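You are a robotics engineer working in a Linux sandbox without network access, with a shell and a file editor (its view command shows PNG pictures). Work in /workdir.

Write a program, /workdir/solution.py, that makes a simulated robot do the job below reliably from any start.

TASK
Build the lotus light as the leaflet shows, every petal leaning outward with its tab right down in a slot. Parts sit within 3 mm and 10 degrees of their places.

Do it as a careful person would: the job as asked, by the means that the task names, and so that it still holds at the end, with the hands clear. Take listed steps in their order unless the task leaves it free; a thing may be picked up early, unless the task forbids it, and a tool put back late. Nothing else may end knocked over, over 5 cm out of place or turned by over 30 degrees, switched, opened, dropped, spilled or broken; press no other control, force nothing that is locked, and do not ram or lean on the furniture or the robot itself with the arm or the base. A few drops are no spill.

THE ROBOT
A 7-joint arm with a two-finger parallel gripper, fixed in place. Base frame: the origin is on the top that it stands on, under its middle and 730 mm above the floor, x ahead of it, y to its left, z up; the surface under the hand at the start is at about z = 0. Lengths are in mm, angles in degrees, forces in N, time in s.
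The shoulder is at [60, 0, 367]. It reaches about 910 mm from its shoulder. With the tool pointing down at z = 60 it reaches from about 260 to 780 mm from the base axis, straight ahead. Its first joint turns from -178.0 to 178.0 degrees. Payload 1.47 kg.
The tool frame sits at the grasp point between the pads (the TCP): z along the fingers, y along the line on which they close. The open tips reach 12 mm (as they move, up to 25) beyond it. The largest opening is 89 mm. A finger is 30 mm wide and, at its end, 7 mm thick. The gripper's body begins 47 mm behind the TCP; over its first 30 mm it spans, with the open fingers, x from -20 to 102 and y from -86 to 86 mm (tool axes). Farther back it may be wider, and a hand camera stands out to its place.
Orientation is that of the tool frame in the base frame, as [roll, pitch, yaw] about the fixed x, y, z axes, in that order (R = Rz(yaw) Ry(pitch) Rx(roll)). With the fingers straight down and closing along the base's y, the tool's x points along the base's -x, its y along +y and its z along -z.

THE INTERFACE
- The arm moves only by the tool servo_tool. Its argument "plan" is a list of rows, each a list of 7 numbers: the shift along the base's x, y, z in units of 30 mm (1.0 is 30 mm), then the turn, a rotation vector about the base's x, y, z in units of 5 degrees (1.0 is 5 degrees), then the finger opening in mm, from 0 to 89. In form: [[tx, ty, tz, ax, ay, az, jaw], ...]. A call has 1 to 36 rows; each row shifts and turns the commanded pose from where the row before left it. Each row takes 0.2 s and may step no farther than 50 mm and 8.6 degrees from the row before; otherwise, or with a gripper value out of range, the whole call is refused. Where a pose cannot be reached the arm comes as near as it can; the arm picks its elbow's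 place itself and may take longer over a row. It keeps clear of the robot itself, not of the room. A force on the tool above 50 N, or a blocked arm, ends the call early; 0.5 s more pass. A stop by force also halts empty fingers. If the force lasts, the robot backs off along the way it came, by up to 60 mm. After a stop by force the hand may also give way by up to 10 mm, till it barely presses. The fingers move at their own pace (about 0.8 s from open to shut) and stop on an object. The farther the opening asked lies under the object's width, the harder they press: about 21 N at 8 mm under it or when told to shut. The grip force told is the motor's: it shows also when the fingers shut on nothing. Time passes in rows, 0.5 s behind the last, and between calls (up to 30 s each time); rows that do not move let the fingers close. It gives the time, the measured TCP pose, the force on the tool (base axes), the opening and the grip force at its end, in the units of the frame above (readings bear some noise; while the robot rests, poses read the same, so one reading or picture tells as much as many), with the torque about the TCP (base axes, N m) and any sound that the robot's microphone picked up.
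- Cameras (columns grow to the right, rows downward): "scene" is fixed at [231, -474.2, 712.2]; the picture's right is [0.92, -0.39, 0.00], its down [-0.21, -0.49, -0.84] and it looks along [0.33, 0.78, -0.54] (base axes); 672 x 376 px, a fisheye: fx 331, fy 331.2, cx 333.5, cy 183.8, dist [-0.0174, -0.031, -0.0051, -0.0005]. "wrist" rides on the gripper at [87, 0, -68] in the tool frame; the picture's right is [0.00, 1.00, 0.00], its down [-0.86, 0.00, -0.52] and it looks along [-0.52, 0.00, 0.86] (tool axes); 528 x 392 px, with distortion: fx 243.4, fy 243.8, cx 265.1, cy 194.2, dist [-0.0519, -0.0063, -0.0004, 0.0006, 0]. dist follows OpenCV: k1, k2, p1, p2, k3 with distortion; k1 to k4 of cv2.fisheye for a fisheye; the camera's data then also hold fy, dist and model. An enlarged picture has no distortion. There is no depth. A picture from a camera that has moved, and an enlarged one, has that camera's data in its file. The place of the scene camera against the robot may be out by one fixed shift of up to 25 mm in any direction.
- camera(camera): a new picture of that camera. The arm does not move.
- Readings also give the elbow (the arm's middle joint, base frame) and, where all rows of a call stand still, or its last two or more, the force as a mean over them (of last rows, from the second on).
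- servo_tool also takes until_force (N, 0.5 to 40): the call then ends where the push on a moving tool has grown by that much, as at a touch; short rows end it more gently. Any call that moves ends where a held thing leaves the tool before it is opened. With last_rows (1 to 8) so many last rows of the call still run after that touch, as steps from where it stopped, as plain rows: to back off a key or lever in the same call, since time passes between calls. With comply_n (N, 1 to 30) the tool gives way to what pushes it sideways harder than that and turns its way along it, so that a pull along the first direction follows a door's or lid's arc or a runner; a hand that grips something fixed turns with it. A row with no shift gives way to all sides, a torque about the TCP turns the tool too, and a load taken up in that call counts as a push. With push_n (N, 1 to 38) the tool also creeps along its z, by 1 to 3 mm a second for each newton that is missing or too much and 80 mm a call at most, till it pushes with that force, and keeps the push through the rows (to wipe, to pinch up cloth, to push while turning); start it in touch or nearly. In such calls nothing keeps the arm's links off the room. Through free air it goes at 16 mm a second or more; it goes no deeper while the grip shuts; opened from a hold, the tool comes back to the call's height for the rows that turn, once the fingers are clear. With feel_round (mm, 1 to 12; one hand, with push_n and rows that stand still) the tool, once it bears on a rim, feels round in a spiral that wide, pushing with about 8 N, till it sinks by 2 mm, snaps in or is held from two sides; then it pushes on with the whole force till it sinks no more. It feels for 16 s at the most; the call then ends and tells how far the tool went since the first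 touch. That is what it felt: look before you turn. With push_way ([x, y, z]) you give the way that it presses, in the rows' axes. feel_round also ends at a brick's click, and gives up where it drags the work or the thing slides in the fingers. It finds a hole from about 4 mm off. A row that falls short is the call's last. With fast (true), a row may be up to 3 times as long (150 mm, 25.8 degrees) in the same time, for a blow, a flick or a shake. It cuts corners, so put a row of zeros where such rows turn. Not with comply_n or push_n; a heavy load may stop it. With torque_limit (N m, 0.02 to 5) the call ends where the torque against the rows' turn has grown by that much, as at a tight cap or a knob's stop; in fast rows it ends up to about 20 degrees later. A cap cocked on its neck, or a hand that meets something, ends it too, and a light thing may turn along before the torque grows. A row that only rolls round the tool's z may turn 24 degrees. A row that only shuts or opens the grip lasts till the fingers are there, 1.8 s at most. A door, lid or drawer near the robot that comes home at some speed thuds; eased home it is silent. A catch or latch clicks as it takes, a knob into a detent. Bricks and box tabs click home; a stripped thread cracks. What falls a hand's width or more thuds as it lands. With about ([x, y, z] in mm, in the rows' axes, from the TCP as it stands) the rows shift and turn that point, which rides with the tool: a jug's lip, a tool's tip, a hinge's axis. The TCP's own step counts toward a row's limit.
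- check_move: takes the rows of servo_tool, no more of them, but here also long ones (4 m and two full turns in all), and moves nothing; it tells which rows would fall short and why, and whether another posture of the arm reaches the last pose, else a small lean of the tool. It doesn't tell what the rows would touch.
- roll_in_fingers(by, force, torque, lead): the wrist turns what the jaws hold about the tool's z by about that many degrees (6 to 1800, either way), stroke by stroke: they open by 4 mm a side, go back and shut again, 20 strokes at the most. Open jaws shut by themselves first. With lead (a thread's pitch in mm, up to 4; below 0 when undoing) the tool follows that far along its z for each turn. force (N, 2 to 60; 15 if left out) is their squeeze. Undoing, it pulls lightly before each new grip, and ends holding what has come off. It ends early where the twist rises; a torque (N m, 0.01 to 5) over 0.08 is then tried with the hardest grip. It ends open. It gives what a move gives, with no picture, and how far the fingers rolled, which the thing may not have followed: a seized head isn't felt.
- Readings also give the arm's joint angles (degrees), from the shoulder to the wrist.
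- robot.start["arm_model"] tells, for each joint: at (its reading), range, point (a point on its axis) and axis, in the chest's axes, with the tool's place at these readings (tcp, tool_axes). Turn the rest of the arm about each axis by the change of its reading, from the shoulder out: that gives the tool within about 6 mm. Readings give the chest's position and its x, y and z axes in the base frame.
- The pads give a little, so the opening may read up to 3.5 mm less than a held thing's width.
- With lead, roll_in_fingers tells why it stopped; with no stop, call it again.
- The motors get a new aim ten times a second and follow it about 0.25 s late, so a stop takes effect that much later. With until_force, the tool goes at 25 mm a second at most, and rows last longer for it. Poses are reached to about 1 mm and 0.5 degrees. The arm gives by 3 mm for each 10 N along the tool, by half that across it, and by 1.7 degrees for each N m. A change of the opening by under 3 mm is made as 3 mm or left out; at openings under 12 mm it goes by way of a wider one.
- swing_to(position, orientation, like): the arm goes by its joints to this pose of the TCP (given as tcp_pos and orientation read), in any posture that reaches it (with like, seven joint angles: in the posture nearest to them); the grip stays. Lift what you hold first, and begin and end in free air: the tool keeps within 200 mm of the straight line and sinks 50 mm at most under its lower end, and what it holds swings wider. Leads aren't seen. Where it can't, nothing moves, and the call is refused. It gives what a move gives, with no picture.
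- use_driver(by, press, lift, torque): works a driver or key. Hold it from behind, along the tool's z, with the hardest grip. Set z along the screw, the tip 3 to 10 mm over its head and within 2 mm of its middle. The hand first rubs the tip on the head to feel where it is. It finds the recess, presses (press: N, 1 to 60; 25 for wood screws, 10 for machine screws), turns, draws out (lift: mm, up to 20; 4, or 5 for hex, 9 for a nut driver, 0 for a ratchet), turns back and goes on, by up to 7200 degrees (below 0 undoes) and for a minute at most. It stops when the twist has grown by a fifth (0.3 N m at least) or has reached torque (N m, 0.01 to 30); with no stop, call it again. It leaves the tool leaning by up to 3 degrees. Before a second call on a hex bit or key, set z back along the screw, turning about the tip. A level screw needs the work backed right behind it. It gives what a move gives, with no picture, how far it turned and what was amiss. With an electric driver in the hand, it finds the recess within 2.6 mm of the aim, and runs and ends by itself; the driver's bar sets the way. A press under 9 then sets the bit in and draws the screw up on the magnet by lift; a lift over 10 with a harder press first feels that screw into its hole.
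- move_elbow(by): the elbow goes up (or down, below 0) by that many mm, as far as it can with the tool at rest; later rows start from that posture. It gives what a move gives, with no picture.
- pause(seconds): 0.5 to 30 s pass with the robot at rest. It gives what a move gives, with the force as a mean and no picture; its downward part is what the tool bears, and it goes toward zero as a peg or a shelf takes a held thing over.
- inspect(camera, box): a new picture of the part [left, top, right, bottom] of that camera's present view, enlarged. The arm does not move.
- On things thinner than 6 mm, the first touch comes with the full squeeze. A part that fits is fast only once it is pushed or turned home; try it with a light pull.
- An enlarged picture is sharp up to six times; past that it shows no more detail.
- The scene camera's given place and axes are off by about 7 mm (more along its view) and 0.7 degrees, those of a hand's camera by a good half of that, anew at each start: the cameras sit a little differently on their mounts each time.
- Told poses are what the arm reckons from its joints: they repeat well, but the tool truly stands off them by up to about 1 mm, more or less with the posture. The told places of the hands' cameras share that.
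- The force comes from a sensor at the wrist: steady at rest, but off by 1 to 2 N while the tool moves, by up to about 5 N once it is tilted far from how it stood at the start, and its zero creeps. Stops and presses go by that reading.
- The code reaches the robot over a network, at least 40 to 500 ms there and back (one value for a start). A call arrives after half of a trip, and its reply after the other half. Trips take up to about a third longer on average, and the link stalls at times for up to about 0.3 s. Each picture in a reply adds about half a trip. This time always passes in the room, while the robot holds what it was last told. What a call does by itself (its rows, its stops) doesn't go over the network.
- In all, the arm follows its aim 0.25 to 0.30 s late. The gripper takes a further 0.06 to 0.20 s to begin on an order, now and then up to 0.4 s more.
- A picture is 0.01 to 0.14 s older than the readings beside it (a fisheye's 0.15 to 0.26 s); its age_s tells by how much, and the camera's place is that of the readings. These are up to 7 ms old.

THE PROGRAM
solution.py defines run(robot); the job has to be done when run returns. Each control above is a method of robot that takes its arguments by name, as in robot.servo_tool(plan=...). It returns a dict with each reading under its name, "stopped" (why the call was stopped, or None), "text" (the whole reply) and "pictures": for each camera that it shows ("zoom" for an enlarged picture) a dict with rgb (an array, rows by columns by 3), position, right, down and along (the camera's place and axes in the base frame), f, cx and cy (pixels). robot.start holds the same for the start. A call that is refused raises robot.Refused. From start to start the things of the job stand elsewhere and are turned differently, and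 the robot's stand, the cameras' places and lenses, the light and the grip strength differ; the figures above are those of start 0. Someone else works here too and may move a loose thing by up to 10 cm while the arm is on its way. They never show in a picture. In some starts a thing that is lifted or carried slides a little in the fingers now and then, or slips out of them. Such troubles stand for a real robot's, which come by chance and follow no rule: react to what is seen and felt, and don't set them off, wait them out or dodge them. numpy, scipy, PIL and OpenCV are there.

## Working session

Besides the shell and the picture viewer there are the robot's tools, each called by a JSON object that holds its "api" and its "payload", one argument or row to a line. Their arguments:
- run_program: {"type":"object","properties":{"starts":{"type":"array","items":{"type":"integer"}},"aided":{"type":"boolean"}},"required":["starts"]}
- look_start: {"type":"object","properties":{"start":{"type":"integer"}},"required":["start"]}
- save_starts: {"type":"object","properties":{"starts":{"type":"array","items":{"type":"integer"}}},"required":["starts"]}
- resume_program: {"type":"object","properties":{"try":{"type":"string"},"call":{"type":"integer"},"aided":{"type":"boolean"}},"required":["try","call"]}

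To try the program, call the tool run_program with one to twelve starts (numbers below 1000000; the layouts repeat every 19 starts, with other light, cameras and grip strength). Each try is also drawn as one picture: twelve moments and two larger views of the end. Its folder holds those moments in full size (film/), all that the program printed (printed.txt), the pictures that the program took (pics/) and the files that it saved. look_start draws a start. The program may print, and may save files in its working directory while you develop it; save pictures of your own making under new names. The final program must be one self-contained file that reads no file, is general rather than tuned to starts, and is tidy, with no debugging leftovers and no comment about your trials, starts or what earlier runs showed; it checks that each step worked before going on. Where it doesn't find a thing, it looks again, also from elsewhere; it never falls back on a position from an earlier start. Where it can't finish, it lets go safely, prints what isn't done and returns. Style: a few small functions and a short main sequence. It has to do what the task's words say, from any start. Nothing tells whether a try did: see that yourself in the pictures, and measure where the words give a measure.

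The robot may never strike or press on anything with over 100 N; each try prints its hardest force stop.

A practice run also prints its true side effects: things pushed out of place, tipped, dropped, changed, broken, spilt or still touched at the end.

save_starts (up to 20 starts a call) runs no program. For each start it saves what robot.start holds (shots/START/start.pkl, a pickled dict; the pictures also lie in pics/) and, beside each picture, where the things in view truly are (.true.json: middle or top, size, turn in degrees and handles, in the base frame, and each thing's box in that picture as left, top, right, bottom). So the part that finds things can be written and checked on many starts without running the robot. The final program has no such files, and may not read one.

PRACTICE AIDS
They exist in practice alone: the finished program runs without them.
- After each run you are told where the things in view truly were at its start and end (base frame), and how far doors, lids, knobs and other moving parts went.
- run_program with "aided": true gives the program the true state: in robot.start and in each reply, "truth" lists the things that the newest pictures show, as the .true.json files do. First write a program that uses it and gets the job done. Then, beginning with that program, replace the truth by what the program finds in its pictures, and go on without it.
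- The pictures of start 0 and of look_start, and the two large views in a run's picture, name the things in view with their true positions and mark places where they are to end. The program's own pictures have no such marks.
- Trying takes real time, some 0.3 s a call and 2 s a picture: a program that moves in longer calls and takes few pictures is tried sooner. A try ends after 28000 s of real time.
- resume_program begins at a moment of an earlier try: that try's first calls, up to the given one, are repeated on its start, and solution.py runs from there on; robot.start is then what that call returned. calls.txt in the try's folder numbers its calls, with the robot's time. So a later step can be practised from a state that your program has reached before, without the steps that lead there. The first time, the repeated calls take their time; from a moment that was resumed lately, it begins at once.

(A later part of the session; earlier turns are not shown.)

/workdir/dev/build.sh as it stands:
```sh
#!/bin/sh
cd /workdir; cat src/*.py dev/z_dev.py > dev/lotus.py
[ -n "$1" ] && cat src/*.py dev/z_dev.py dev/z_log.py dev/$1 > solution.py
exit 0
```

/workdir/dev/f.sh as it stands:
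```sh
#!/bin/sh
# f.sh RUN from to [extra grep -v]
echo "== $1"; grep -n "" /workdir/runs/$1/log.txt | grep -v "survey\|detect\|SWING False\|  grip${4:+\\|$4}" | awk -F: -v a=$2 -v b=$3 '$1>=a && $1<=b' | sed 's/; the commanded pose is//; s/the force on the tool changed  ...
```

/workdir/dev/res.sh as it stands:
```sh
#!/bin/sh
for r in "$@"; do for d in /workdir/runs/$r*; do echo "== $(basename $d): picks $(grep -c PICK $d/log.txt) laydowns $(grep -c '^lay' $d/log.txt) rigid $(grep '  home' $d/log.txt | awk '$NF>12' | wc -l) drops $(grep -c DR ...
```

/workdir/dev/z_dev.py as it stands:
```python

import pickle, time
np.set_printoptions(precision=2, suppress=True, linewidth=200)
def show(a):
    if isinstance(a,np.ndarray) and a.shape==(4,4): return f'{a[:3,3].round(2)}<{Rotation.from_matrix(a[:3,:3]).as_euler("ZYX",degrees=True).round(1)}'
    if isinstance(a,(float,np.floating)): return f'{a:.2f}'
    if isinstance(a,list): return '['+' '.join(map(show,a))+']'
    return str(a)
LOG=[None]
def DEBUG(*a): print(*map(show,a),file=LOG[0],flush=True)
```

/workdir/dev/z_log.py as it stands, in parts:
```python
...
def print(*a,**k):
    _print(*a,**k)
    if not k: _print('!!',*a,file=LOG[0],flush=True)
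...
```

```bash
cd /workdir; sh dev/f.sh 040_start41 316 385 "photo\|reach" | cut -c1-150; sh dev/f.sh 040_start48 444 480 "photo\|reach" | cut -c1-150; for s in 44 45 46; do echo == $s; grep -n "  base" runs/040_start$s/log.txt | sed 's/[][<]/ /g' | awk '{d=sqrt($3*$3+$4*$4); if ((d>1.6|| $6>2||$6<-2) && $NF>0.55) print $1,$3,$4,$6,$NF}' | tr '\n' ';'; echo; done
```

```text
== 040_start41
317: base [-0.2 -0.16 0.3 ]<[-0. 0. -0.] 0.98
318: sits pink petal [-0.08 0.05 0.24]<[-0.1 1.3 -0.2] 0.89
319:PICK pink petal [ 92.51 346.1 19.74]<[49. 50.7 24.7] hold 2 [-8.5 0. 22. ]<[ 0. 60. 0.] lean 16.69 89.23
322: seen [ 1.61 -1.65 -0.03]<[-0.5 -0.3 -0.5] 0.78
324: seen [ 1.75 -2.1 0.16]<[-0.2 -0.9 -0.2] 0.73
325: move 508.20 short by [-0.42 0.38 4.04] stopped in row 1: force
326:!! Looking again: the fingers met something on the way to the pink petal.
344:PICK pink petal [ 95.31 345.06 17.48]<[44.6 49.5 21. ] hold 3 [-12. -0. 20.49]<[ 0. 40. 0.] lean 27.99 116.58
347: seen [1.27 0.09 0.18]<[-0.7 0.7 -0.4] 0.79
349: seen [ 1.62 -0.38 0.59]<[-0.9 0.1 -0.4] 0.72
350: move 561.60 short by [ 0.1 -0.46 16.45] stopped in row 2: force
351:!! Looking again: the fingers met something on the way to the pink petal.
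370:PICK pink petal [ 95.79 345.19 17.53]<[43.5 50.1 19.5] hold 0 [ 0. 0. 18.5]<[ 0. 50. 0.] lean 12.48 154.76
373: seen [ 1.93 -0.25 0.25]<[-0.7 0.5 -0.4] 0.81
375: seen [ 2.61 -0.26 0.85]<[-0.9 0. -0.6] 0.84
376: move 624.20 short by [-0.74 0.26 1.8 ] stopped in row 2: force
377: move 625.30 short by [ 1.7 -0.1 1.1] 
378: closed 49.20 5.20 [0.00 -0.40 4.40]
380:!! Looking again: the pink petal has left the fingers.
== 040_start48
445: base [ 0.33 -0.01 -0.03]<[-0. -0. -0.] 0.98
446: sits pink petal [-0.22 -0.25 0.2 ]<[-0. 1.9 0. ] 0.93
447:PICK pink petal [-98.31 407.2 19.12]<[121.2 33.5 -6.9] hold 0 [ 6. 0. 17.]<[180. 60. 0.] lean 26.86 53.41
450: seen [ 0.22 1.39 -1.25]<[0.4 0.5 0.3] 0.87
452: seen [ 0.14 1.02 -1.12]<[1. 0.9 0.8] 0.93
453: move 523.60 short by [ 0.01 -0.3 4.55] stopped in row 1: force
454:!! Looking again: the fingers met something on the way to the pink petal.
460:PICK pink petal [-98.13 404.24 18.87]<[122.2 33.5 -5.6] hold 0 [-5. 0. 15.5]<[ 0. 60. 0.] lean 26.73 58.89
463: seen [-0.59 -0.68 0.13]<[ 0.2 1.1 -0.1] 0.78
465: seen [-0.12 -1.2 0.31]<[ 0.1 0.2 -0.1] 0.76
466: move 556.90 short by [0.28 0.66 3.87] stopped in row 1: force
467:!! Looking again: the fingers met something on the way to the pink petal.
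473:PICK pink petal [-97.68 406.43 18.95]<[122. 33. -6.] hold 0 [-8.5 -0. 15.5]<[180. 80. 0.] lean 47.07 64.46
476: seen [ 0.34 0.6 -0.37]<[0. 1.5 0.1] 0.90
478: seen [ 0.28 0.39 -0.72]<[0.3 1.9 0.3] 0.93
479: closed 47.70 2.80 [-0.60 -0.40 -0.20]
== 44
261: 1.69 -0.12 0.1 0.93;329: -1.31 -1.92 -0.8 0.75;334: -1.68 -1.16 -0.9 0.73;339: 0.11 0.2 -2.4 0.96;381: 1.65 -2.24 -2. 0.91;435: -1.9 -0.79 0.3 0.84;459: 1.21 1.41 0.1 0.89;
== 45
290: 1.37 0.53 2.3 0.93;296: 1.53 1.33 1. 0.89;302: 0.96 2.54 1.8 0.67;450: 0.66 2.02 1.2 0.58;781: -1.64 1.02 0.1 0.69;
== 46
183: -1.65 1.02 -0. 0.88;256: -13.99 -2.53 -3.5 0.57;257: -13.95 -2.72 -3.6 0.72;299: 1.62 -1.81 0.2 0.93;319: -0.73 -1.64 -1.3 0.97;342: -1.39 1.13 -0.1 0.93;483: 1.01 -1.44 0.5 0.84;537: -1.85 0.15 0.1 0.68;616: -0.41 2.82 -0.3 0.58;
```

```bash
cd /workdir; sh dev/f.sh 040_start46 196 270 | cut -c1-160
```

```text
== 040_start46
196: held [-0.06 -0.08 0.31]<[-0.1 0.1 -0.3] 0.85 48.10 2.20
197: base [ 0.08 -0.3 -0.12]<[-0. 0. -0.] 0.94
198: foot [-1.09 0.7 -3.16]<[-0.4 0.3 -0.4] [0.20 -0.20 -0.10]
199: move 273.90 short by [-0.28 0.71 1.22] stopped in row 5: force
201:photo 54 273.90 [266.7 219.8 66.1]<[-72.3 -3.5 179.5]
202: held [-1.19 0.18 1.39]<[-0.3 2.1 0.1] 0.86 48.10 2.40
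203: base [-0.09 -0.09 0.1 ]<[-0. -0. -0.] 0.95
204: foot [ -0.87 0.12 -12.96]<[-0.4 2.2 -0.2] [0.40 0.50 0.20]
205: home [-0.54 0.16 1.03]<[-0.4 2.2 -0.2] [0.40 0.50 0.20] 48.10 2.40
206:photo 55 276.90 [266.1 219.1 105.8]<[-72.3 -3.4 179.5]
207: base [ 0.09 -0.07 0.12]<[ 0. -0. -0.] 0.98
208: sits pink petal [-0.47 0.15 0.88]<[-0.4 2. -0.6] 0.90
209:PICK pink petal [-72.01 234.45 19.98]<[31.6 34.4 -4.7] hold 0 [ 6. 0. 12.5]<[ 0. 15. 0.] lean 19.87 28.58
210: reach 1 True [ 54. 24. 5. 106. 3. 68. -155.]
211:photo 56 289.50 [285.3 411.5 189.7]<[-148.1 -19.5 -176. ]
212: seen [ 1.57 -2.38 -0.56]<[-0.8 0.7 -0.4] 0.89
213:photo 57 291.20 [287.9 409.9 81.1]<[-148.4 -20. -175.4]
214: seen [ 1.87 -1.61 -0.54]<[-1.1 0.6 -0.7] 0.90
215: move 296.60 short by [-2.26 3.62 1.14] 
216: closed 48.70 5.30 [-1.90 5.20 -0.20]
218:photo 58 303.30 [287.3 410.6 67.9]<[-148.7 -19.9 -174.5]
219: held [-1.75 -0.8 0.22]<[ 1.7 1.9 -1.3] 0.80 48.10 2.10
220: leg [ 55. 25. 5. 105. 2. 70. -154.] [ 60. -32. -31. 166. -31. 61. -15.] z 190.00 236.00 lean 21 len 388.00 336.00
222: reach 1 True [ 58. -31. -29. 166. -30. 60. -16.]
223:place pink petal [36.61 -0.77 32.53]<[178.5 -17. 179. ] True True
225:!! Looking again: the pink petal has left the fingers.
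226:photo 59 324.90 [420.6 319.3 328. ]<[ 34.2 15. 180. ]
227:photo 60 326.90 [340.1 362.4 328.3]<[ 89.4 15. 179.9]
228:photo 61 328.90 [257.2 321. 327.8]<[144.3 15.1 179.8]
231:PICK pink petal [ -4.97 107.56 20.63]<[-57.8 -41.7 179.6] hold 10 [ 6. 0. 18.97]<[180. -10. 180.] lean 31.73 33.12
232: reach 1 True [ 18. 9. 45. 135. -37. 64. 147.]
233:photo 62 342.20 [308.2 272.8 189.6]<[-58.7 -31.6 179.7]
234: seen [-0.2 -3.13 1.37]<[0.3 0.3 0.6] 0.80
235:photo 63 343.80 [310.6 273.3 82.2]<[ -59.1 -32. -179.8]
236: seen [-1.83 -2.71 2.1 ]<[0.3 0.5 0.9] 0.86
237: closed 9.60 12.70 [0.70 -0.30 -0.10]
239:place pink petal [ 6.88 0.01 25.3 ]<[ 0.2 9.9 -0. ] False False
240: reach 1 True [ 14. 23. 14. 128. 52. 75. 30.]
242:lay [-49.17 190.58 78.31]<[ -37.2 53.5 -180. ] 63.37
243:photo 64 374.00 [256.7 437. 327.7]<[ 101.1 15.1 -179.9]
244:photo 65 375.90 [184.3 379.5 327.8]<[156.2 14.9 179.9]
245:photo 66 378.30 [190. 287.4 328.2]<[-148.8 15.3 -180. ]
251:photo 67 385.60 [269.3 247.7 328.3]<[ 101. 15.2 -179.9]
252:photo 68 387.70 [196.8 190.5 327.4]<[156.2 15.2 180. ]
253:photo 69 391.40 [273.1 141.4 343. ]<[-148.7 0.2 179.9]
254: base [-1. -1.48 -0.06]<[0.1 0. 0. ] 0.13
255: base [-1.04 -1.87 0.08]<[ 0.6 -0. 0. ] 0.09
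256: base [-13.99 -2.53 -0.67]<[-3.5 0. 0. ] 0.57
257: base [-13.95 -2.72 -0.79]<[-3.6 0.1 -0. ] 0.72
258: sits tea light [-0.52 -0.23 -0.16]<[-0.3 0.6 -1.2] 0.90
259: sits pink petal [0.03 0.13 0.25]<[-0.1 0. 0.2] 0.92
260: sits pink petal [ 0.15 -0.02 -0.17]<[-0.1 -0.6 -0.2] 0.92
261: sits pink petal [-0.12 -0.11 0.23]<[-0.1 0.4 -0.3] 0.93
264:PICK pink petal [-171.16 344.78 15.15]<[ 78.4 51.5 -25.5] hold 3 [-12. 0. 15.99]<[-0. 50. 0.] lean 5.86 45.89
265: reach 1 True [ 83. 19. -3. 116. -3. 50. 153.]
266:photo 70 410.60 [160.8 487.1 189.8]<[ -71.8 -5.7 -179.3]
267: seen [-1.23 0.45 -4.74]<[1.4 1. 0.4] 0.78
268:photo 71 412.20 [162.1 483.1 77.1]<[-71.7 -6.7 179.5]
269: seen [-2.09 0.35 -3.91]<[1.5 0.9 0.6] 0.75
270: closed 13.30 10.50 [0.10 0.20 -0.10]
```

```bash
cd /workdir; sed -i "s/^import pickle, time$/import pickle, time, warnings; warnings.simplefilter('ignore')/" dev/z_dev.py; sh dev/build.sh z_full.py; cp -r src src_v041
```

```text
(no output)
```

{"api": "run_program", "payload": {
  "starts": [51,52,53,54,55,56,57,58,59,60,61,62]
}}

```text
start 51: the program ran to its end; ended at 839 s after 539 calls; force stops 0; side effects: none; picture: runs/041_start51/film.png
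truly, at the start (base frame, mm): electric tea light middle [425.0, -230.0, 25.0], turned -65.0 degrees; pink lotus petal middle [224.0, 197.0, 40.0], turned -90.0 degrees; pink lotus petal middle [314.0, 197.0, 40.0], turned -90.0 degrees; pink lotus petal middle [446.0, 196.0, 18.0], turned 135.0 degrees; pink lotus petal middle [269.0, 87.0, 40.0], turned -90.0 degrees; pink lotus petal middle [359.0, 87.0, 40.0], turned -90.0 degrees; white lotus petal middle [224.0, -490.0, 45.0], turned -90.0 degrees; white lotus petal middle [314.0, -490.0, 45.0], turned -90.0 degrees; white lotus petal middle [404.0, -490.0, 45.0], turned -90.0 degrees; white lotus petal middle [269.0, -390.0, 45.0], turned -90.0 degrees; white lotus petal middle [359.0, -390.0, 45.0], turned -90.0 degrees; lotus leaflet middle [597.0, -137.0, 133.0], turned -92.0 degrees; lotus base middle [289.0, -150.0, 16.0], turned -90.0 degrees; lotus project board middle [324.0, -150.0, 11.0], turned -90.0 degrees
truly, at the end (base frame, mm): electric tea light middle [290.0, -149.0, 37.0], turned -52.0 degrees; pink lotus petal middle [352.0, -194.0, 44.0], turned -36.0 degrees; pink lotus petal middle [267.0, -221.0, 44.0], turned -108.0 degrees; pink lotus petal middle [215.0, -148.0, 44.0], turned 180.0 degrees; pink lotus petal middle [352.0, -105.0, 44.0], turned 36.0 degrees; pink lotus petal middle [267.0, -77.0, 44.0], turned 108.0 degrees; white lotus petal middle [333.0, -150.0, 49.0], turned 0.0 degrees; white lotus petal middle [304.0, -109.0, 49.0], turned 72.0 degrees; white lotus petal middle [256.0, -123.0, 49.0], turned 144.0 degrees; white lotus petal middle [303.0, -190.0, 49.0], turned -72.0 degrees; white lotus petal middle [257.0, -173.0, 50.0], turned -144.0 degrees; lotus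 base middle [291.0, -149.0, 16.0], turned -90.0 degrees; lotus project board middle [324.0, -150.0, 11.0], turned -90.0 degrees; lotus leaflet middle [597.0, -137.0, 133.0], turned -92.0 degrees
The lotus light is built.

start 52: the program ran to its end; ended at 665 s after 500 calls; force stops 0; side effects: none; picture: runs/041_start52/film.png
truly, at the start (base frame, mm): electric tea light middle [418.0, -193.0, 25.0], turned 158.0 degrees; pink lotus petal middle [224.0, 197.0, 40.0], turned -90.0 degrees; pink lotus petal middle [314.0, 197.0, 40.0], turned -90.0 degrees; pink lotus petal middle [467.0, 205.0, 10.0], turned 111.0 degrees; pink lotus petal middle [269.0, 87.0, 40.0], turned -90.0 degrees; pink lotus petal middle [359.0, 87.0, 40.0], turned -90.0 degrees; white lotus petal middle [224.0, -490.0, 45.0], turned -90.0 degrees; white lotus petal middle [314.0, -490.0, 45.0], turned -90.0 degrees; white lotus petal middle [404.0, -490.0, 45.0], turned -90.0 degrees; white lotus petal middle [269.0, -390.0, 45.0], turned -90.0 degrees; white lotus petal middle [359.0, -390.0, 45.0], turned -90.0 degrees; lotus leaflet middle [598.0, -122.0, 133.0], turned -88.0 degrees; lotus project board middle [324.0, -150.0, 11.0], turned -90.0 degrees; lotus base middle [289.0, -150.0, 16.0], turned -90.0 degrees
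truly, at the end (base frame, mm): electric tea light middle [289.0, -151.0, 37.0], turned 166.0 degrees; pink lotus petal middle [350.0, -197.0, 44.0], turned -37.0 degrees; pink lotus petal middle [264.0, -223.0, 44.0], turned -109.0 degrees; pink lotus petal middle [213.0, -151.0, 44.0], turned 179.0 degrees; pink lotus petal middle [351.0, -108.0, 44.0], turned 35.0 degrees; pink lotus petal middle [266.0, -79.0, 44.0], turned 107.0 degrees; white lotus petal middle [332.0, -152.0, 49.0], turned -1.0 degrees; white lotus petal middle [303.0, -112.0, 50.0], turned 71.0 degrees; white lotus petal middle [255.0, -126.0, 49.0], turned 143.0 degrees; white lotus petal middle [301.0, -192.0, 50.0], turned -73.0 degrees; white lotus petal middle [255.0, -176.0, 50.0], turned -145.0 degrees; lotus base middle [289.0, -152.0, 16.0], turned -91.0 degrees; lotus project board middle [324.0, -150.0, 11.0], turned -90.0 degrees; lotus leaflet middle [598.0, -122.0, 133.0], turned -88.0 degrees
The lotus light is built.

start 53: the program ran to its end; ended at 1195 s after 688 calls; force stops 0; side effects: none; picture: runs/041_start53/film.png
truly, at the start (base frame, mm): electric tea light middle [415.0, -145.0, 25.0], turned 139.0 degrees; pink lotus petal middle [224.0, 247.0, 40.0], turned -90.0 degrees; pink lotus petal middle [269.0, 137.0, 40.0], turned -90.0 degrees; pink lotus petal middle [359.0, 137.0, 40.0], turned -90.0 degrees; white lotus petal middle [224.0, -440.0, 45.0], turned -90.0 degrees; white lotus petal middle [314.0, -440.0, 45.0], turned -90.0 degrees; white lotus petal middle [404.0, -440.0, 45.0], turned -90.0 degrees; white lotus petal middle [269.0, -340.0, 45.0], turned -90.0 degrees; white lotus petal middle [359.0, -340.0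, 45.0], turned -90.0 degrees; lotus leaflet middle [597.0, -93.0, 133.0], turned -91.0 degrees; lotus project board middle [324.0, -100.0, 11.0], turned -90.0 degrees; lotus base middle [289.0, -100.0, 16.0], turned -90.0 degrees
truly, at the end (base frame, mm): electric tea light middle [284.0, -99.0, 37.0], turned 115.0 degrees; pink lotus petal middle [345.0, -146.0, 44.0], turned -38.0 degrees; pink lotus petal middle [259.0, -170.0, 44.0], turned -110.0 degrees; pink lotus petal middle [209.0, -96.0, 44.0], turned 178.0 degrees; pink lotus petal middle [348.0, -57.0, 44.0], turned 34.0 degrees; pink lotus petal middle [263.0, -26.0, 44.0], turned 106.0 degrees; white lotus petal middle [328.0, -101.0, 49.0], turned -2.0 degrees; white lotus petal middle [300.0, -59.0, 49.0], turned 70.0 degrees; white lotus petal middle [249.0, -123.0, 49.0], turned -146.0 degrees; white lotus petal middle [297.0, -140.0, 49.0], turned -74.0 degrees; white lotus petal middle [251.0, -73.0, 49.0], turned 142.0 degrees; lotus base middle [285.0, -99.0, 16.0], turned -92.0 degrees; lotus project board middle [324.0, -100.0, 11.0], turned -90.0 degrees; lotus leaflet middle [597.0, -93.0, 133.0], turned -91.0 degrees
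Looking again: the pink petal has left the fingers.
Looking again: the white petal has left the fingers.
The lotus light is built.

start 54: the program ran to its end; ended at 795 s after 625 calls; force stops 0; side effects: none; picture: runs/041_start54/film.png
truly, at the start (base frame, mm): electric tea light middle [450.0, -67.0, 25.0], turned -7.0 degrees; pink lotus petal middle [224.0, 347.0, 40.0], turned -90.0 degrees; pink lotus petal middle [321.0, 326.0, 18.0], turned 85.0 degrees; pink lotus petal middle [404.0, 347.0, 40.0], turned -90.0 degrees; pink lotus petal middle [269.0, 237.0, 40.0], turned -90.0 degrees; pink lotus petal middle [359.0, 237.0, 40.0], turned -90.0 degrees; white lotus petal middle [140.0, -318.0, 6.0], turned 168.0 degrees; white lotus petal middle [314.0, -340.0, 45.0], turned -90.0 degrees; white lotus petal middle [404.0, -340.0, 45.0], turned -90.0 degrees; white lotus petal middle [269.0, -240.0, 45.0], turned -90.0 degrees; white lotus petal middle [359.0, -240.0, 45.0], turned -90.0 degrees; lotus leaflet middle [601.0, 5.0, 133.0], turned -89.0 degrees; lotus project board middle [324.0, 0.0, 11.0], turned -90.0 degrees; lotus base middle [289.0, 0.0, 16.0], turned -90.0 degrees
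truly, at the end (base frame, mm): electric tea light middle [287.0, 0.0, 37.0], turned -7.0 degrees; pink lotus petal middle [349.0, -45.0, 44.0], turned -36.0 degrees; pink lotus petal middle [211.0, -1.0, 44.0], turned -180.0 degrees; pink lotus petal middle [263.0, 71.0, 44.0], turned 108.0 degrees; pink lotus petal middle [348.0, 45.0, 44.0], turned 36.0 degrees; pink lotus petal middle [264.0, -73.0, 44.0], turned -108.0 degrees; white lotus petal middle [252.0, 25.0, 49.0], turned 144.0 degrees; white lotus petal middle [300.0, 41.0, 49.0], turned 72.0 degrees; white lotus petal middle [252.0, -26.0, 49.0], turned -144.0 degrees; white lotus petal middle [330.0, 0.0, 49.0], turned 0.0 degrees; white lotus petal middle [300.0, -40.0, 50.0], turned -72.0 degrees; lotus base middle [287.0, 0.0, 16.0], turned -90.0 degrees; lotus project board middle [324.0, 0.0, 11.0], turned -90.0 degrees; lotus leaflet middle [601.0, 5.0, 133.0], turned -89.0 degrees
Looking again: the white petal could not be brought over its seat.
Looking again: the white petal could not be brought over its seat.
Looking again: the white petal has left the fingers.
The lotus light is built.

start 55: the program ran to its end; ended at 731 s after 517 calls; force stops 0; side effects: none; picture: runs/041_start55/film.png
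truly, at the start (base frame, mm): electric tea light middle [406.0, -157.0, 25.0], turned -91.0 degrees; pink lotus petal middle [224.0, 247.0, 40.0], turned -90.0 degrees; pink lotus petal middle [310.0, 241.0, 21.0], turned 60.0 degrees; pink lotus petal middle [450.0, 283.0, 14.0], turned -155.0 degrees; pink lotus petal middle [269.0, 137.0, 40.0], turned -90.0 degrees; pink lotus petal middle [359.0, 137.0, 40.0], turned -90.0 degrees; white lotus petal middle [224.0, -440.0, 45.0], turned -90.0 degrees; white lotus petal middle [314.0, -440.0, 45.0], turned -90.0 degrees; white lotus petal middle [404.0, -440.0, 45.0], turned -90.0 degrees; white lotus petal middle [269.0, -340.0, 45.0], turned -90.0 degrees; white lotus petal middle [359.0, -340.0, 45.0], turned -90.0 degrees; lotus leaflet middle [597.0, -133.0, 133.0], turned -89.0 degrees; lotus project board middle [324.0, -100.0, 11.0], turned -90.0 degrees; lotus base middle [289.0, -100.0, 16.0], turned -90.0 degrees
truly, at the end (base frame, mm): electric tea light middle [289.0, -99.0, 37.0], turned -91.0 degrees; pink lotus petal middle [351.0, -143.0, 44.0], turned -35.0 degrees; pink lotus petal middle [265.0, -27.0, 44.0], turned 109.0 degrees; pink lotus petal middle [214.0, -100.0, 44.0], turned -179.0 degrees; pink lotus petal middle [350.0, -53.0, 44.0], turned 37.0 degrees; pink lotus petal middle [267.0, -172.0, 44.0], turned -107.0 degrees; white lotus petal middle [332.0, -98.0, 49.0], turned 1.0 degrees; white lotus petal middle [302.0, -58.0, 49.0], turned 72.0 degrees; white lotus petal middle [255.0, -74.0, 49.0], turned 145.0 degrees; white lotus petal middle [303.0, -139.0, 49.0], turned -71.0 degrees; white lotus petal middle [255.0, -124.0, 49.0], turned -143.0 degrees; lotus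 base middle [289.0, -99.0, 16.0], turned -89.0 degrees; lotus project board middle [324.0, -100.0, 11.0], turned -90.0 degrees; lotus leaflet middle [597.0, -133.0, 133.0], turned -89.0 degrees
The lotus light is built.

start 56: the program ran to its end; ended at 868 s after 566 calls; force stops 0; side effects: none; picture: runs/041_start56/film.png
truly, at the start (base frame, mm): electric tea light middle [418.0, 66.0, 25.0], turned -165.0 degrees; pink lotus petal middle [141.0, 468.0, 4.0], turned -110.0 degrees; pink lotus petal middle [315.0, 459.0, 10.0], turned -4.0 degrees; pink lotus petal middle [404.0, 497.0, 40.0], turned -90.0 degrees; pink lotus petal middle [269.0, 387.0, 40.0], turned -90.0 degrees; pink lotus petal middle [359.0, 387.0, 40.0], turned -90.0 degrees; white lotus petal middle [224.0, -190.0, 45.0], turned -90.0 degrees; white lotus petal middle [314.0, -190.0, 45.0], turned -90.0 degrees; white lotus petal middle [504.0, -162.0, 6.0], turned 18.0 degrees; white lotus petal middle [269.0, -90.0, 45.0], turned -90.0 degrees; white lotus petal middle [359.0, -90.0, 45.0], turned -90.0 degrees; lotus leaflet middle [598.0, 169.0, 133.0], turned -89.0 degrees; lotus project board middle [324.0, 150.0, 11.0], turned -90.0 degrees; lotus base middle [289.0, 150.0, 16.0], turned -90.0 degrees
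truly, at the end (base frame, mm): electric tea light middle [290.0, 149.0, 37.0], turned -173.0 degrees; pink lotus petal middle [267.0, 77.0, 44.0], turned -108.0 degrees; pink lotus petal middle [214.0, 149.0, 44.0], turned -180.0 degrees; pink lotus petal middle [266.0, 221.0, 44.0], turned 108.0 degrees; pink lotus petal middle [351.0, 194.0, 44.0], turned 36.0 degrees; pink lotus petal middle [352.0, 105.0, 44.0], turned -36.0 degrees; white lotus petal middle [333.0, 149.0, 49.0], turned 0.0 degrees; white lotus petal middle [304.0, 108.0, 49.0], turned -72.0 degrees; white lotus petal middle [255.0, 124.0, 49.0], turned -144.0 degrees; white lotus petal middle [303.0, 190.0, 49.0], turned 72.0 degrees; white lotus petal middle [255.0, 174.0, 49.0], turned 144.0 degrees; lotus base middle [290.0, 149.0, 16.0], turned -90.0 degrees; lotus project board middle [324.0, 150.0, 11.0], turned -90.0 degrees
The lotus light is built.

start 57: the program ran to its end; ended at 751 s after 523 calls; force stops 0; side effects: none; picture: runs/041_start57/film.png
truly, at the start (base frame, mm): electric tea light middle [407.0, -196.0, 25.0], turned -118.0 degrees; pink lotus petal middle [224.0, 297.0, 40.0], turned -90.0 degrees; pink lotus petal middle [314.0, 297.0, 40.0], turned -90.0 degrees; pink lotus petal middle [404.0, 297.0, 40.0], turned -90.0 degrees; pink lotus petal middle [269.0, 187.0, 40.0], turned -90.0 degrees; pink lotus petal middle [359.0, 187.0, 40.0], turned -90.0 degrees; white lotus petal middle [224.0, -390.0, 45.0], turned -90.0 degrees; white lotus petal middle [314.0, -390.0, 45.0], turned -90.0 degrees; white lotus petal middle [505.0, -340.0, 6.0], turned 44.0 degrees; white lotus petal middle [269.0, -290.0, 45.0], turned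 -90.0 degrees; white lotus petal middle [359.0, -290.0, 45.0], turned -90.0 degrees; lotus leaflet middle [589.0, -50.0, 133.0], turned -90.0 degrees; lotus project board middle [324.0, -50.0, 11.0], turned -90.0 degrees; lotus base middle [289.0, -50.0, 16.0], turned -90.0 degrees
truly, at the end (base frame, mm): electric tea light middle [289.0, -48.0, 37.0], turned -115.0 degrees; pink lotus petal middle [350.0, -93.0, 44.0], turned -36.0 degrees; pink lotus petal middle [265.0, -121.0, 44.0], turned -108.0 degrees; pink lotus petal middle [213.0, -48.0, 44.0], turned -180.0 degrees; pink lotus petal middle [351.0, -4.0, 44.0], turned 36.0 degrees; pink lotus petal middle [266.0, 24.0, 44.0], turned 108.0 degrees; white lotus petal middle [332.0, -48.0, 49.0], turned 0.0 degrees; white lotus petal middle [303.0, -8.0, 49.0], turned 72.0 degrees; white lotus petal middle [254.0, -23.0, 49.0], turned 144.0 degrees; white lotus petal middle [303.0, -89.0, 49.0], turned -72.0 degrees; white lotus petal middle [254.0, -74.0, 49.0], turned -144.0 degrees; lotus base middle [289.0, -49.0, 16.0], turned -90.0 degrees; lotus project board middle [324.0, -50.0, 11.0], turned -90.0 degrees; lotus leaflet middle [589.0, -50.0, 133.0], turned -90.0 degrees
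The lotus light is built.

start 58: the program ran to its end; ended at 948 s after 613 calls; force stops 0; side effects: none; picture: runs/041_start58/film.png
truly, at the start (base frame, mm): electric tea light middle [618.0, -61.0, 25.0], turned -45.0 degrees; pink lotus petal middle [160.0, 156.0, 40.0], turned -45.0 degrees; pink lotus petal middle [204.0, 212.0, 22.0], turned -170.0 degrees; pink lotus petal middle [288.0, 284.0, 40.0], turned -45.0 degrees; pink lotus petal middle [270.0, 110.0, 40.0], turned -45.0 degrees; pink lotus petal middle [334.0, 174.0, 40.0], turned -45.0 degrees; white lotus petal middle [545.0, -378.0, 4.0], turned -108.0 degrees; white lotus petal middle [710.0, -266.0, 45.0], turned -45.0 degrees; white lotus petal middle [819.0, -144.0, 9.0], turned 35.0 degrees; white lotus petal middle [607.0, -227.0, 45.0], turned -45.0 degrees; white lotus petal middle [671.0, -163.0, 45.0], turned -45.0 degrees; lotus base middle [452.0, -43.0, 16.0], turned -45.0 degrees; lotus leaflet middle [664.0, 169.0, 133.0], turned -45.0 degrees; lotus project board middle [477.0, -18.0, 11.0], turned -45.0 degrees
truly, at the end (base frame, mm): electric tea light middle [451.0, -44.0, 37.0], turned -30.0 degrees; pink lotus petal middle [398.0, -98.0, 44.0], turned -135.0 degrees; pink lotus petal middle [384.0, -10.0, 44.0], turned 153.0 degrees; pink lotus petal middle [526.0, -32.0, 44.0], turned 9.0 degrees; pink lotus petal middle [487.0, -111.0, 44.0], turned -63.0 degrees; pink lotus petal middle [463.0, 31.0, 44.0], turned 81.0 degrees; white lotus petal middle [409.0, -51.0, 49.0], turned -171.0 degrees; white lotus petal middle [445.0, -87.0, 49.0], turned -99.0 degrees; white lotus petal middle [432.0, -6.0, 49.0], turned 117.0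 degrees; white lotus petal middle [490.0, -63.0, 49.0], turned -27.0 degrees; white lotus petal middle [482.0, -13.0, 49.0], turned 45.0 degrees; lotus base middle [452.0, -44.0, 16.0], turned -45.0 degrees; lotus project board middle [477.0, -18.0, 11.0], turned -45.0 degrees
Looking again: the white petal does not sit right.
The lotus light is built.

start 59: the program ran to its end; ended at 867 s after 521 calls; force stops 0; side effects: none; picture: runs/041_start59/film.png
truly, at the start (base frame, mm): electric tea light middle [393.0, -205.0, 25.0], turned -139.0 degrees; pink lotus petal middle [224.0, 297.0, 40.0], turned -90.0 degrees; pink lotus petal middle [323.0, 292.0, 21.0], turned 52.0 degrees; pink lotus petal middle [404.0, 297.0, 40.0], turned -90.0 degrees; pink lotus petal middle [269.0, 187.0, 40.0], turned -90.0 degrees; pink lotus petal middle [359.0, 187.0, 40.0], turned -90.0 degrees; white lotus petal middle [224.0, -390.0, 45.0], turned -90.0 degrees; white lotus petal middle [314.0, -390.0, 45.0], turned -90.0 degrees; white lotus petal middle [504.0, -332.0, 6.0], turned 57.0 degrees; white lotus petal middle [269.0, -290.0, 45.0], turned -90.0 degrees; white lotus petal middle [359.0, -290.0, 45.0], turned -90.0 degrees; lotus leaflet middle [595.0, -59.0, 133.0], turned -89.0 degrees; lotus project board middle [324.0, -50.0, 11.0], turned -90.0 degrees; lotus base middle [289.0, -50.0, 16.0], turned -90.0 degrees
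truly, at the end (base frame, mm): electric tea light middle [287.0, -49.0, 37.0], turned -135.0 degrees; pink lotus petal middle [348.0, -93.0, 44.0], turned -36.0 degrees; pink lotus petal middle [211.0, -48.0, 44.0], turned 180.0 degrees; pink lotus petal middle [264.0, 24.0, 44.0], turned 108.0 degrees; pink lotus petal middle [349.0, -4.0, 44.0], turned 36.0 degrees; pink lotus petal middle [263.0, -121.0, 44.0], turned -108.0 degrees; white lotus petal middle [330.0, -49.0, 49.0], turned 0.0 degrees; white lotus petal middle [301.0, -8.0, 49.0], turned 72.0 degrees; white lotus petal middle [252.0, -23.0, 49.0], turned 144.0 degrees; white lotus petal middle [300.0, -90.0, 49.0], turned -72.0 degrees; white lotus petal middle [252.0, -73.0, 49.0], turned -144.0 degrees; lotus base middle [287.0, -49.0, 16.0], turned -90.0 degrees; lotus project board middle [324.0, -50.0, 11.0], turned -90.0 degrees; lotus leaflet middle [595.0, -59.0, 133.0], turned -89.0 degrees
The lotus light is built.

start 60: the program ran to its end; ended at 854 s after 590 calls; force stops 0; side effects: none; picture: runs/041_start60/film.png
truly, at the start (base frame, mm): electric tea light middle [648.0, -94.0, 25.0], turned 42.0 degrees; pink lotus petal middle [160.0, 156.0, 40.0], turned -45.0 degrees; pink lotus petal middle [229.0, 190.0, 10.0], turned -156.0 degrees; pink lotus petal middle [304.0, 318.0, 13.0], turned 94.0 degrees; pink lotus petal middle [270.0, 110.0, 40.0], turned -45.0 degrees; pink lotus petal middle [334.0, 174.0, 40.0], turned -45.0 degrees; white lotus petal middle [646.0, -329.0, 45.0], turned -45.0 degrees; white lotus petal middle [710.0, -266.0, 45.0], turned -45.0 degrees; white lotus petal middle [774.0, -202.0, 45.0], turned -45.0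 degrees; white lotus petal middle [607.0, -227.0, 45.0], turned -45.0 degrees; white lotus petal middle [671.0, -163.0, 45.0], turned -45.0 degrees; lotus leaflet middle [668.0, 172.0, 133.0], turned -46.0 degrees; lotus project board middle [477.0, -18.0, 11.0], turned -45.0 degrees; lotus base middle [452.0, -43.0, 16.0], turned -45.0 degrees
truly, at the end (base frame, mm): electric tea light middle [452.0, -43.0, 37.0], turned 44.0 degrees; pink lotus petal middle [384.0, -10.0, 44.0], turned 154.0 degrees; pink lotus petal middle [463.0, 32.0, 44.0], turned 82.0 degrees; pink lotus petal middle [399.0, -98.0, 44.0], turned -134.0 degrees; pink lotus petal middle [527.0, -30.0, 44.0], turned 10.0 degrees; pink lotus petal middle [487.0, -110.0, 44.0], turned -62.0 degrees; white lotus petal middle [482.0, -13.0, 49.0], turned 46.0 degrees; white lotus petal middle [432.0, -5.0, 49.0], turned 118.0 degrees; white lotus petal middle [410.0, -50.0, 49.0], turned -170.0 degrees; white lotus petal middle [490.0, -62.0, 49.0], turned -26.0 degrees; white lotus petal middle [446.0, -85.0, 49.0], turned -98.0 degrees; lotus base middle [452.0, -43.0, 16.0], turned -44.0 degrees; lotus project board middle [477.0, -19.0, 11.0], turned -45.0 degrees
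The lotus light is built.

start 61: the program ran to its end; ended at 915 s after 538 calls; force stops 0; side effects: none; picture: runs/041_start61/film.png
truly, at the start (base frame, mm): electric tea light middle [378.0, 204.0, 25.0], turned -89.0 degrees; pink lotus petal middle [-52.0, 368.0, 40.0], turned -45.0 degrees; pink lotus petal middle [12.0, 432.0, 40.0], turned -45.0 degrees; pink lotus petal middle [109.0, 508.0, 10.0], turned 20.0 degrees; pink lotus petal middle [54.0, 317.0, 16.0], turned 71.0 degrees; pink lotus petal middle [121.0, 386.0, 40.0], turned -45.0 degrees; white lotus petal middle [371.0, -132.0, 9.0], turned 178.0 degrees; white lotus petal middle [498.0, -54.0, 45.0], turned -45.0 degrees; white lotus petal middle [561.0, 10.0, 45.0], turned -45.0 degrees; white lotus petal middle [342.0, -51.0, 10.0], turned -137.0 degrees; white lotus petal middle [459.0, 49.0, 45.0], turned -45.0 degrees; lotus base middle [240.0, 169.0, 16.0], turned -45.0 degrees; lotus project board middle [264.0, 194.0, 11.0], turned -45.0 degrees; lotus leaflet middle [508.0, 331.0, 133.0], turned -45.0 degrees
truly, at the end (base frame, mm): electric tea light middle [239.0, 169.0, 37.0], turned -75.0 degrees; pink lotus petal middle [314.0, 182.0, 44.0], turned 9.0 degrees; pink lotus petal middle [250.0, 244.0, 44.0], turned 81.0 degrees; pink lotus petal middle [171.0, 203.0, 44.0], turned 153.0 degrees; pink lotus petal middle [186.0, 115.0, 44.0], turned -135.0 degrees; pink lotus petal middle [274.0, 102.0, 44.0], turned -63.0 degrees; white lotus petal middle [196.0, 163.0, 49.0], turned -171.0 degrees; white lotus petal middle [277.0, 150.0, 49.0], turned -27.0 degrees; white lotus petal middle [219.0, 207.0, 49.0], turned 117.0 degrees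; white lotus petal middle [233.0, 127.0, 49.0], turned -99.0 degrees; white lotus petal middle [269.0, 199.0, 49.0], turned 45.0 degrees; lotus base middle [239.0, 169.0, 16.0], turned -45.0 degrees; lotus project board middle [264.0, 194.0, 11.0], turned -45.0 degrees; lotus leaflet middle [508.0, 331.0, 133.0], turned -45.0 degrees
Looking again: the tea light is no longer where it was.
The lotus light is built.

start 62: the program ran to its end; ended at 854 s after 581 calls; force stops 0; side effects: none; picture: runs/041_start62/film.png
truly, at the start (base frame, mm): electric tea light middle [426.0, -413.0, 25.0], turned 12.0 degrees; pink lotus petal middle [224.0, -3.0, 40.0], turned -90.0 degrees; pink lotus petal middle [326.0, -19.0, 17.0], turned 62.0 degrees; pink lotus petal middle [404.0, -3.0, 40.0], turned -90.0 degrees; pink lotus petal middle [269.0, -113.0, 40.0], turned -90.0 degrees; pink lotus petal middle [359.0, -113.0, 40.0], turned -90.0 degrees; white lotus petal middle [224.0, -690.0, 45.0], turned -90.0 degrees; white lotus petal middle [314.0, -690.0, 45.0], turned -90.0 degrees; white lotus petal middle [475.0, -659.0, 8.0], turned 155.0 degrees; white lotus petal middle [269.0, -590.0, 45.0], turned -90.0 degrees; white lotus petal middle [359.0, -590.0, 45.0], turned -90.0 degrees; lotus base middle [289.0, -350.0, 16.0], turned -90.0 degrees; lotus project board middle [324.0, -350.0, 11.0], turned -90.0 degrees; lotus leaflet middle [594.0, -344.0, 133.0], turned -90.0 degrees
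truly, at the end (base frame, mm): electric tea light middle [289.0, -352.0, 37.0], turned 4.0 degrees; pink lotus petal middle [351.0, -395.0, 44.0], turned -34.0 degrees; pink lotus petal middle [263.0, -280.0, 44.0], turned 110.0 degrees; pink lotus petal middle [213.0, -354.0, 44.0], turned -178.0 degrees; pink lotus petal middle [268.0, -425.0, 44.0], turned -106.0 degrees; pink lotus petal middle [349.0, -306.0, 44.0], turned 38.0 degrees; white lotus petal middle [303.0, -392.0, 49.0], turned -70.0 degrees; white lotus petal middle [255.0, -378.0, 49.0], turned -142.0 degrees; white lotus petal middle [254.0, -327.0, 49.0], turned 146.0 degrees; white lotus petal middle [332.0, -351.0, 49.0], turned 2.0 degrees; white lotus petal middle [301.0, -311.0, 49.0], turned 74.0 degrees; lotus base middle [289.0, -352.0, 16.0], turned -88.0 degrees; lotus project board middle [324.0, -350.0, 11.0], turned -90.0 degrees
Looking again: the pink petal is no longer where it was.
Looking again: the white petal does not sit right.
The lotus light is built.
```

```bash
cd /workdir; sh dev/res.sh 041 | grep -v "is built"; grep -c PUSH runs/0{38,39,40,41}*/log.txt | grep -v ":0"; a=$(grep -n "brought over" runs/041_start54/log.txt | head -1 | cut -d: -f1); sh dev/f.sh 041_start54 $((a-16)) $((a+42)) "reach\|leg" | cut -c1-140
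```

```text
== 041_start51: picks 12 laydowns 1 rigid 3 drops 0 t 834.90
271:SWING True [ 13. -50.   0. 135.  74.  -2. -50.] [ -5.  -3.  25. 115. 113. -35. -66.] [-37. -38.   2. 126. -83. -47. 111.] None
== 041_start52: picks 11 laydowns 0 rigid 3 drops 0 t 660.70
== 041_start53: picks 16 laydowns 3 rigid 2 drops 0 t 1190.80
279:!! the pink petal has left the fingers.
539:!! the white petal has left the fingers.
== 041_start54: picks 13 laydowns 1 rigid 1 drops 0 t 790.50
387:  move 457.00 short by [ 0.48 -0.84  6.65] stopped in row 2: the arm was blocked (arm near the robot's body); the []
398:  move 462.20 short by [ 0.12 -0.64  6.49] stopped in row 4: the arm was blocked (arm near the robot's body); the []
399:!! the white petal could not be brought over its seat.
474:  move 533.90 short by [-0.13 -0.03  4.53] stopped in row 2: the arm was blocked (arm near the robot's body); the []
475:!! the white petal could not be brought over its seat.
581:!! the white petal has left the fingers.
== 041_start55: picks 12 laydowns 1 rigid 2 drops 0 t 726.70
== 041_start56: picks 14 laydowns 3 rigid 2 drops 0 t 864.20
== 041_start57: picks 12 laydowns 1 rigid 1 drops 0 t 745.50
== 041_start58: picks 14 laydowns 3 rigid 3 drops 0 t 943.40
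609:!! the white petal does not sit right.
== 041_start59: picks 12 laydowns 1 rigid 1 drops 0 t 861.90
== 041_start60: picks 14 laydowns 3 rigid 5 drops 0 t 850.00
== 041_start61: picks 13 laydowns 1 rigid 2 drops 0 t 910.80
31:!! the tea light is no longer where it was.
230:SWING True [ 39. -50.   0. 135. -72.  12. -40.] [  58.    3.  -54.  145. -156.  -42.   48.] [   3.  -46.   19.  113. -147.  -21.   50.] None
== 041_start62: picks 14 laydowns 2 rigid 1 drops 0 t 849.90
252:!! the pink petal is no longer where it was.
577:!! the white petal does not sit right.
== 041_start54
383:photo 97 455.90 [302.1 -44.6 87.8]<[108.1 1. 180. ]
384: held [ 0.07 0.02 -0.06]<[-0. 0. -0.] 0.87 35.30 2.30
385: base [-0.06 0.07 0. ]<[-0. -0. -0.] 0.98
386: foot [ 0.76 -0.01 2.65]<[ 0. 0. -0.] [0.00 -0.10 0.20]
387: move 457.00 short by [ 0.48 -0.84 6.65] stopped in row 2: the arm was blocked (arm near the robot's body); the
389:photo 98 457.00 [302.3 -44.7 87.8]<[108.1 1. 179.9]
390: held [ 0.03 -0.03 -0.07]<[-0. 0. -0.] 0.88 35.30 3.10
391: base [-0.08 0.08 -0. ]<[ 0. -0. -0.] 0.99
392: foot [0.92 0.32 2.59]<[-0. 0.1 0. ] [0.00 -0.20 0.10]
394:photo 99 460.50 [302.5 -44.8 106.2]<[108.1 1. 179.9]
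395: held [0.01 0.01 0.02]<[0.1 0.1 0.1] 0.87 35.30 2.70
396: base [ 0.05 -0.2 -0.01]<[-0. -0. -0.] 0.99
397: foot [ 0.8 0.33 21.01]<[0.1 0.1 0.1] [0.00 0.10 -0.20]
398: move 462.20 short by [ 0.12 -0.64 6.49] stopped in row 4: the arm was blocked (arm near the robot's body); the
399:!! Looking again: the white petal could not be brought over its seat.
401:photo 100 465.40 [301.6 -43.6 158.1]<[108.1 1. 179.9]
402: held [-0.08 -0.02 0.05]<[-0.1 -0.1 -0.1] 0.83 35.30 2.40
408:place white petal [13.94 -0.19 44.92]<[-179.6 -1. 179.9] True True
410:photo 101 474.60 [301.8 43.5 189.9]<[-107.9 1.3 179.7]
411: held [ 0.07 0.02 -0.04]<[-0.1 0.3 -0.1] 0.80 35.30 2.80
412:photo 102 474.60 [301.8 43.5 189.9]<[-107.9 1.3 179.7]
413: base [-0.01 0.78 0.04]<[0. 0. 0.] 0.81
415:photo 103 481.40 [302. 43.7 97.2]<[-107.9 1.4 179.8]
416: held [ 0.3 -0.04 -0.07]<[ 0.4 -0.5 0.1] 0.81 35.30 2.50
417: base [ 0.31 -0.6 -0.04]<[-0. 0. 0.] 0.95
418: foot [ 0.61 -0.02 11.89]<[ 0.2 -0.7 0.1] [0.10 0.00 0.20]
420:photo 104 482.60 [301.8 43.6 87.3]<[-107.9 0.9 179.6]
421: held [ 0.02 0.02 -0.09]<[-0.2 0.3 -0.1] 0.79 35.30 3.30
422: base [-0.04 0.17 -0.01]<[-0. 0. -0.] 0.95
423: foot [0.12 0.17 2.02]<[0.1 0.1 0.2] [-0.20 -0.10 0.20]
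425:photo 105 484.50 [302.7 43. 81.5]<[-107.9 1. 179.6]
426: held [ 0.06 0.03 -0.13]<[-0.1 0.1 0. ] 0.79 35.30 3.00
427: base [-0.29 -0.16 -0.02]<[-0.2 0. -0. ] 0.96
428: foot [ 0.27 -0.56 -3.91]<[0.2 0.2 0.2] [0.00 0.20 0.00]
429: move 486.50 short by [-0.04 -0.33 0.75] stopped in row 4: force
431:photo 106 486.50 [301.8 42.5 70.7]<[-107.9 1.3 179.9]
432: held [ 0.93 -0.04 0.23]<[ 0.1 -1. -0. ] 0.70 35.30 2.50
433: base [0.15 0.18 0.01]<[ 0. -0. 0.] 0.97
434: foot [ 0.85 -0.42 -14.55]<[ 0.2 -1.2 -0.1] [0.50 0.10 0.00]
435: home [ 0.36 -0.4 -0.55]<[ 0.2 -1.2 -0.1] [0.50 0.10 0.00] 35.30 2.50
436:photo 107 489.40 [302.2 42.8 110.6]<[-108. 1.2 179.8]
437: base [-0.24 -0.3 -0.1 ]<[ 0. 0. -0.] 0.93
438: sits white petal [-0.14 -0.28 -0.18]<[-0.2 1.1 -0. ] 0.79
439:photo 108 495.20 [368.5 56.7 328.6]<[ 34.9 14.8 179.8]
440:photo 109 496.90 [287.3 98.7 328.2]<[ 90. 15. 179.8]
441:photo 110 500.70 [341.7 -38.4 336.8]<[ 144.7 -15. -179.9]
```

```bash
cd /workdir; grep -n "reach\|blocked\|place\|brought" runs/041_start54/log.txt | awk -F: '$1>370 && $1<500' | cut -c1-150; grep -n "blocked" runs/0{3,4}*/log.txt | cut -d: -f1 | uniq -c; for f in $(grep -l "near the robot" runs/0{3,4}*/log.txt); do n=$(grep -n "near the robot" $f | head -1 | cut -d: -f1); head -$n $f | grep "reach" | tail -1; done; grep -m2 -A12 "near the robot" runs/041_start54/calls.txt | cut -c1-400 | head
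```

```text
371:place white petal [13.83 -0.24 45.08]<[-179.7   -0.7  179.8] True True
387:  move 457.00 short by [ 0.48 -0.84  6.65] stopped in row 2: the arm was blocked (arm near the robot's body); the []
398:  move 462.20 short by [ 0.12 -0.64  6.49] stopped in row 4: the arm was blocked (arm near the robot's body); the []
399:!! Looking again: the white petal could not be brought over its seat.
407:  reach 1 True [ -84.  -18.   81.  145. -150.  -42.  -99.]
408:place white petal [13.94 -0.19 44.92]<[-179.6   -1.   179.9] True True
453:  reach 1 True [-107.   -3.   67.  143.    8.   40. -137.]
462:  reach 3 True [ -90.   22.   45.  143.  -33.   26. -106.]
463:place white petal [14.02 -0.45 44.7 ]<[-179.9   -0.2  179.4] True True
474:  move 533.90 short by [-0.13 -0.03  4.53] stopped in row 2: the arm was blocked (arm near the robot's body); the []
475:!! Looking again: the white petal could not be brought over its seat.
483:  reach 1 True [ 81. -18. -80. 145. 153. -41.  95.]
484:place white petal [14.14 -0.41 44.62]<[-179.8   -0.5  179.5] True True
      1 runs/033_start16/log.txt
      1 runs/037_start17/log.txt
      1 runs/038_start26/log.txt
      3 runs/041_start54/log.txt
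  reach 3 True [ -74.   31.   28.  123.  -24.   33. -118.]
  reach 3 True [-82.  14.  55. 146. -25.  28.  60.]
  reach 3 True [ -93.   25.   36.  135.  -28.   29. -124.]
```

```bash
cd /workdir; python - <<'EOF'
import glob,re
for d in sorted(glob.glob('runs/03[89]*')+glob.glob('runs/04*')):
    L=open(d+'/log.txt').read().split('\n')
    for i,l in enumerate(L):
        if 'left the fingers' in l:
            prev=[x for x in L[:i] if x.startswith('PICK')][-1]; ctx=[x.split()[0] for x in L[max(0,i-7):i] if x.split()[0] not in('grip','photo')]
            nxt=[x for x in L[i:] if x.startswith('PICK')][0]
            f=lambda s:re.sub(' +',' ',s[5:s.index('hold')+7])
            print(d[5:],f(prev)[:60],'->',f(nxt)[11:70],ctx[-3:])
EOF
```

```text
038_start19 pink petal [ 34.62 258.85 22.21]<[-90.2 1.5 -0.8] hold 0  -> [ 76.54 371.02 22.31]<[-90.1 2.3 -1.1] hold 0  ['SWING', 'reach', 'place']
038_start19 pink petal [ 9.62 -222.68 29.6 ]<[53.8 65.8 0.7] hold 0  -> [-104.41 -5.02 32.69]<[-170. 69.2 1.3] hold 2  ['base', 'foot', 'move']
038_start20 pink petal [-55.48 257.72 22.24]<[-89.2 0.4 -0.2] hold 0  -> [ 34.99 257.78 22.29]<[-89.9 1. 0.1] hold 0  ['SWING', 'reach', 'place']
038_start20 pink petal [ -4.47 341.71 19.61]<[144.1 34.5 -13.8] hold 0  -> [33.2 4.09 33.41]<[121.1 25.8 -38.3] hold 1  ['leg', 'SWING', 'reach']
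038_start20 pink petal [-121. 143.41 18.27]<[134.4 -36.6 178.5] hold 10 -> [-11.81 118.7 16.03]<[31.6 51.3 1.4] hold 0  ['place', 'SWING', 'reach']
038_start24 white petal [ 165.65 -325.55 7.7 ]<[147.5 65.6 8.8] hold 0  ->  [ 171.92 -324.94 8.01]<[148.6 65.8 -2.8] hold 0  ['seen', 'seen', 'closed']Traceback (most recent call last):
  File "<stdin>", line 7, in <module>
IndexError: list index out of range
```

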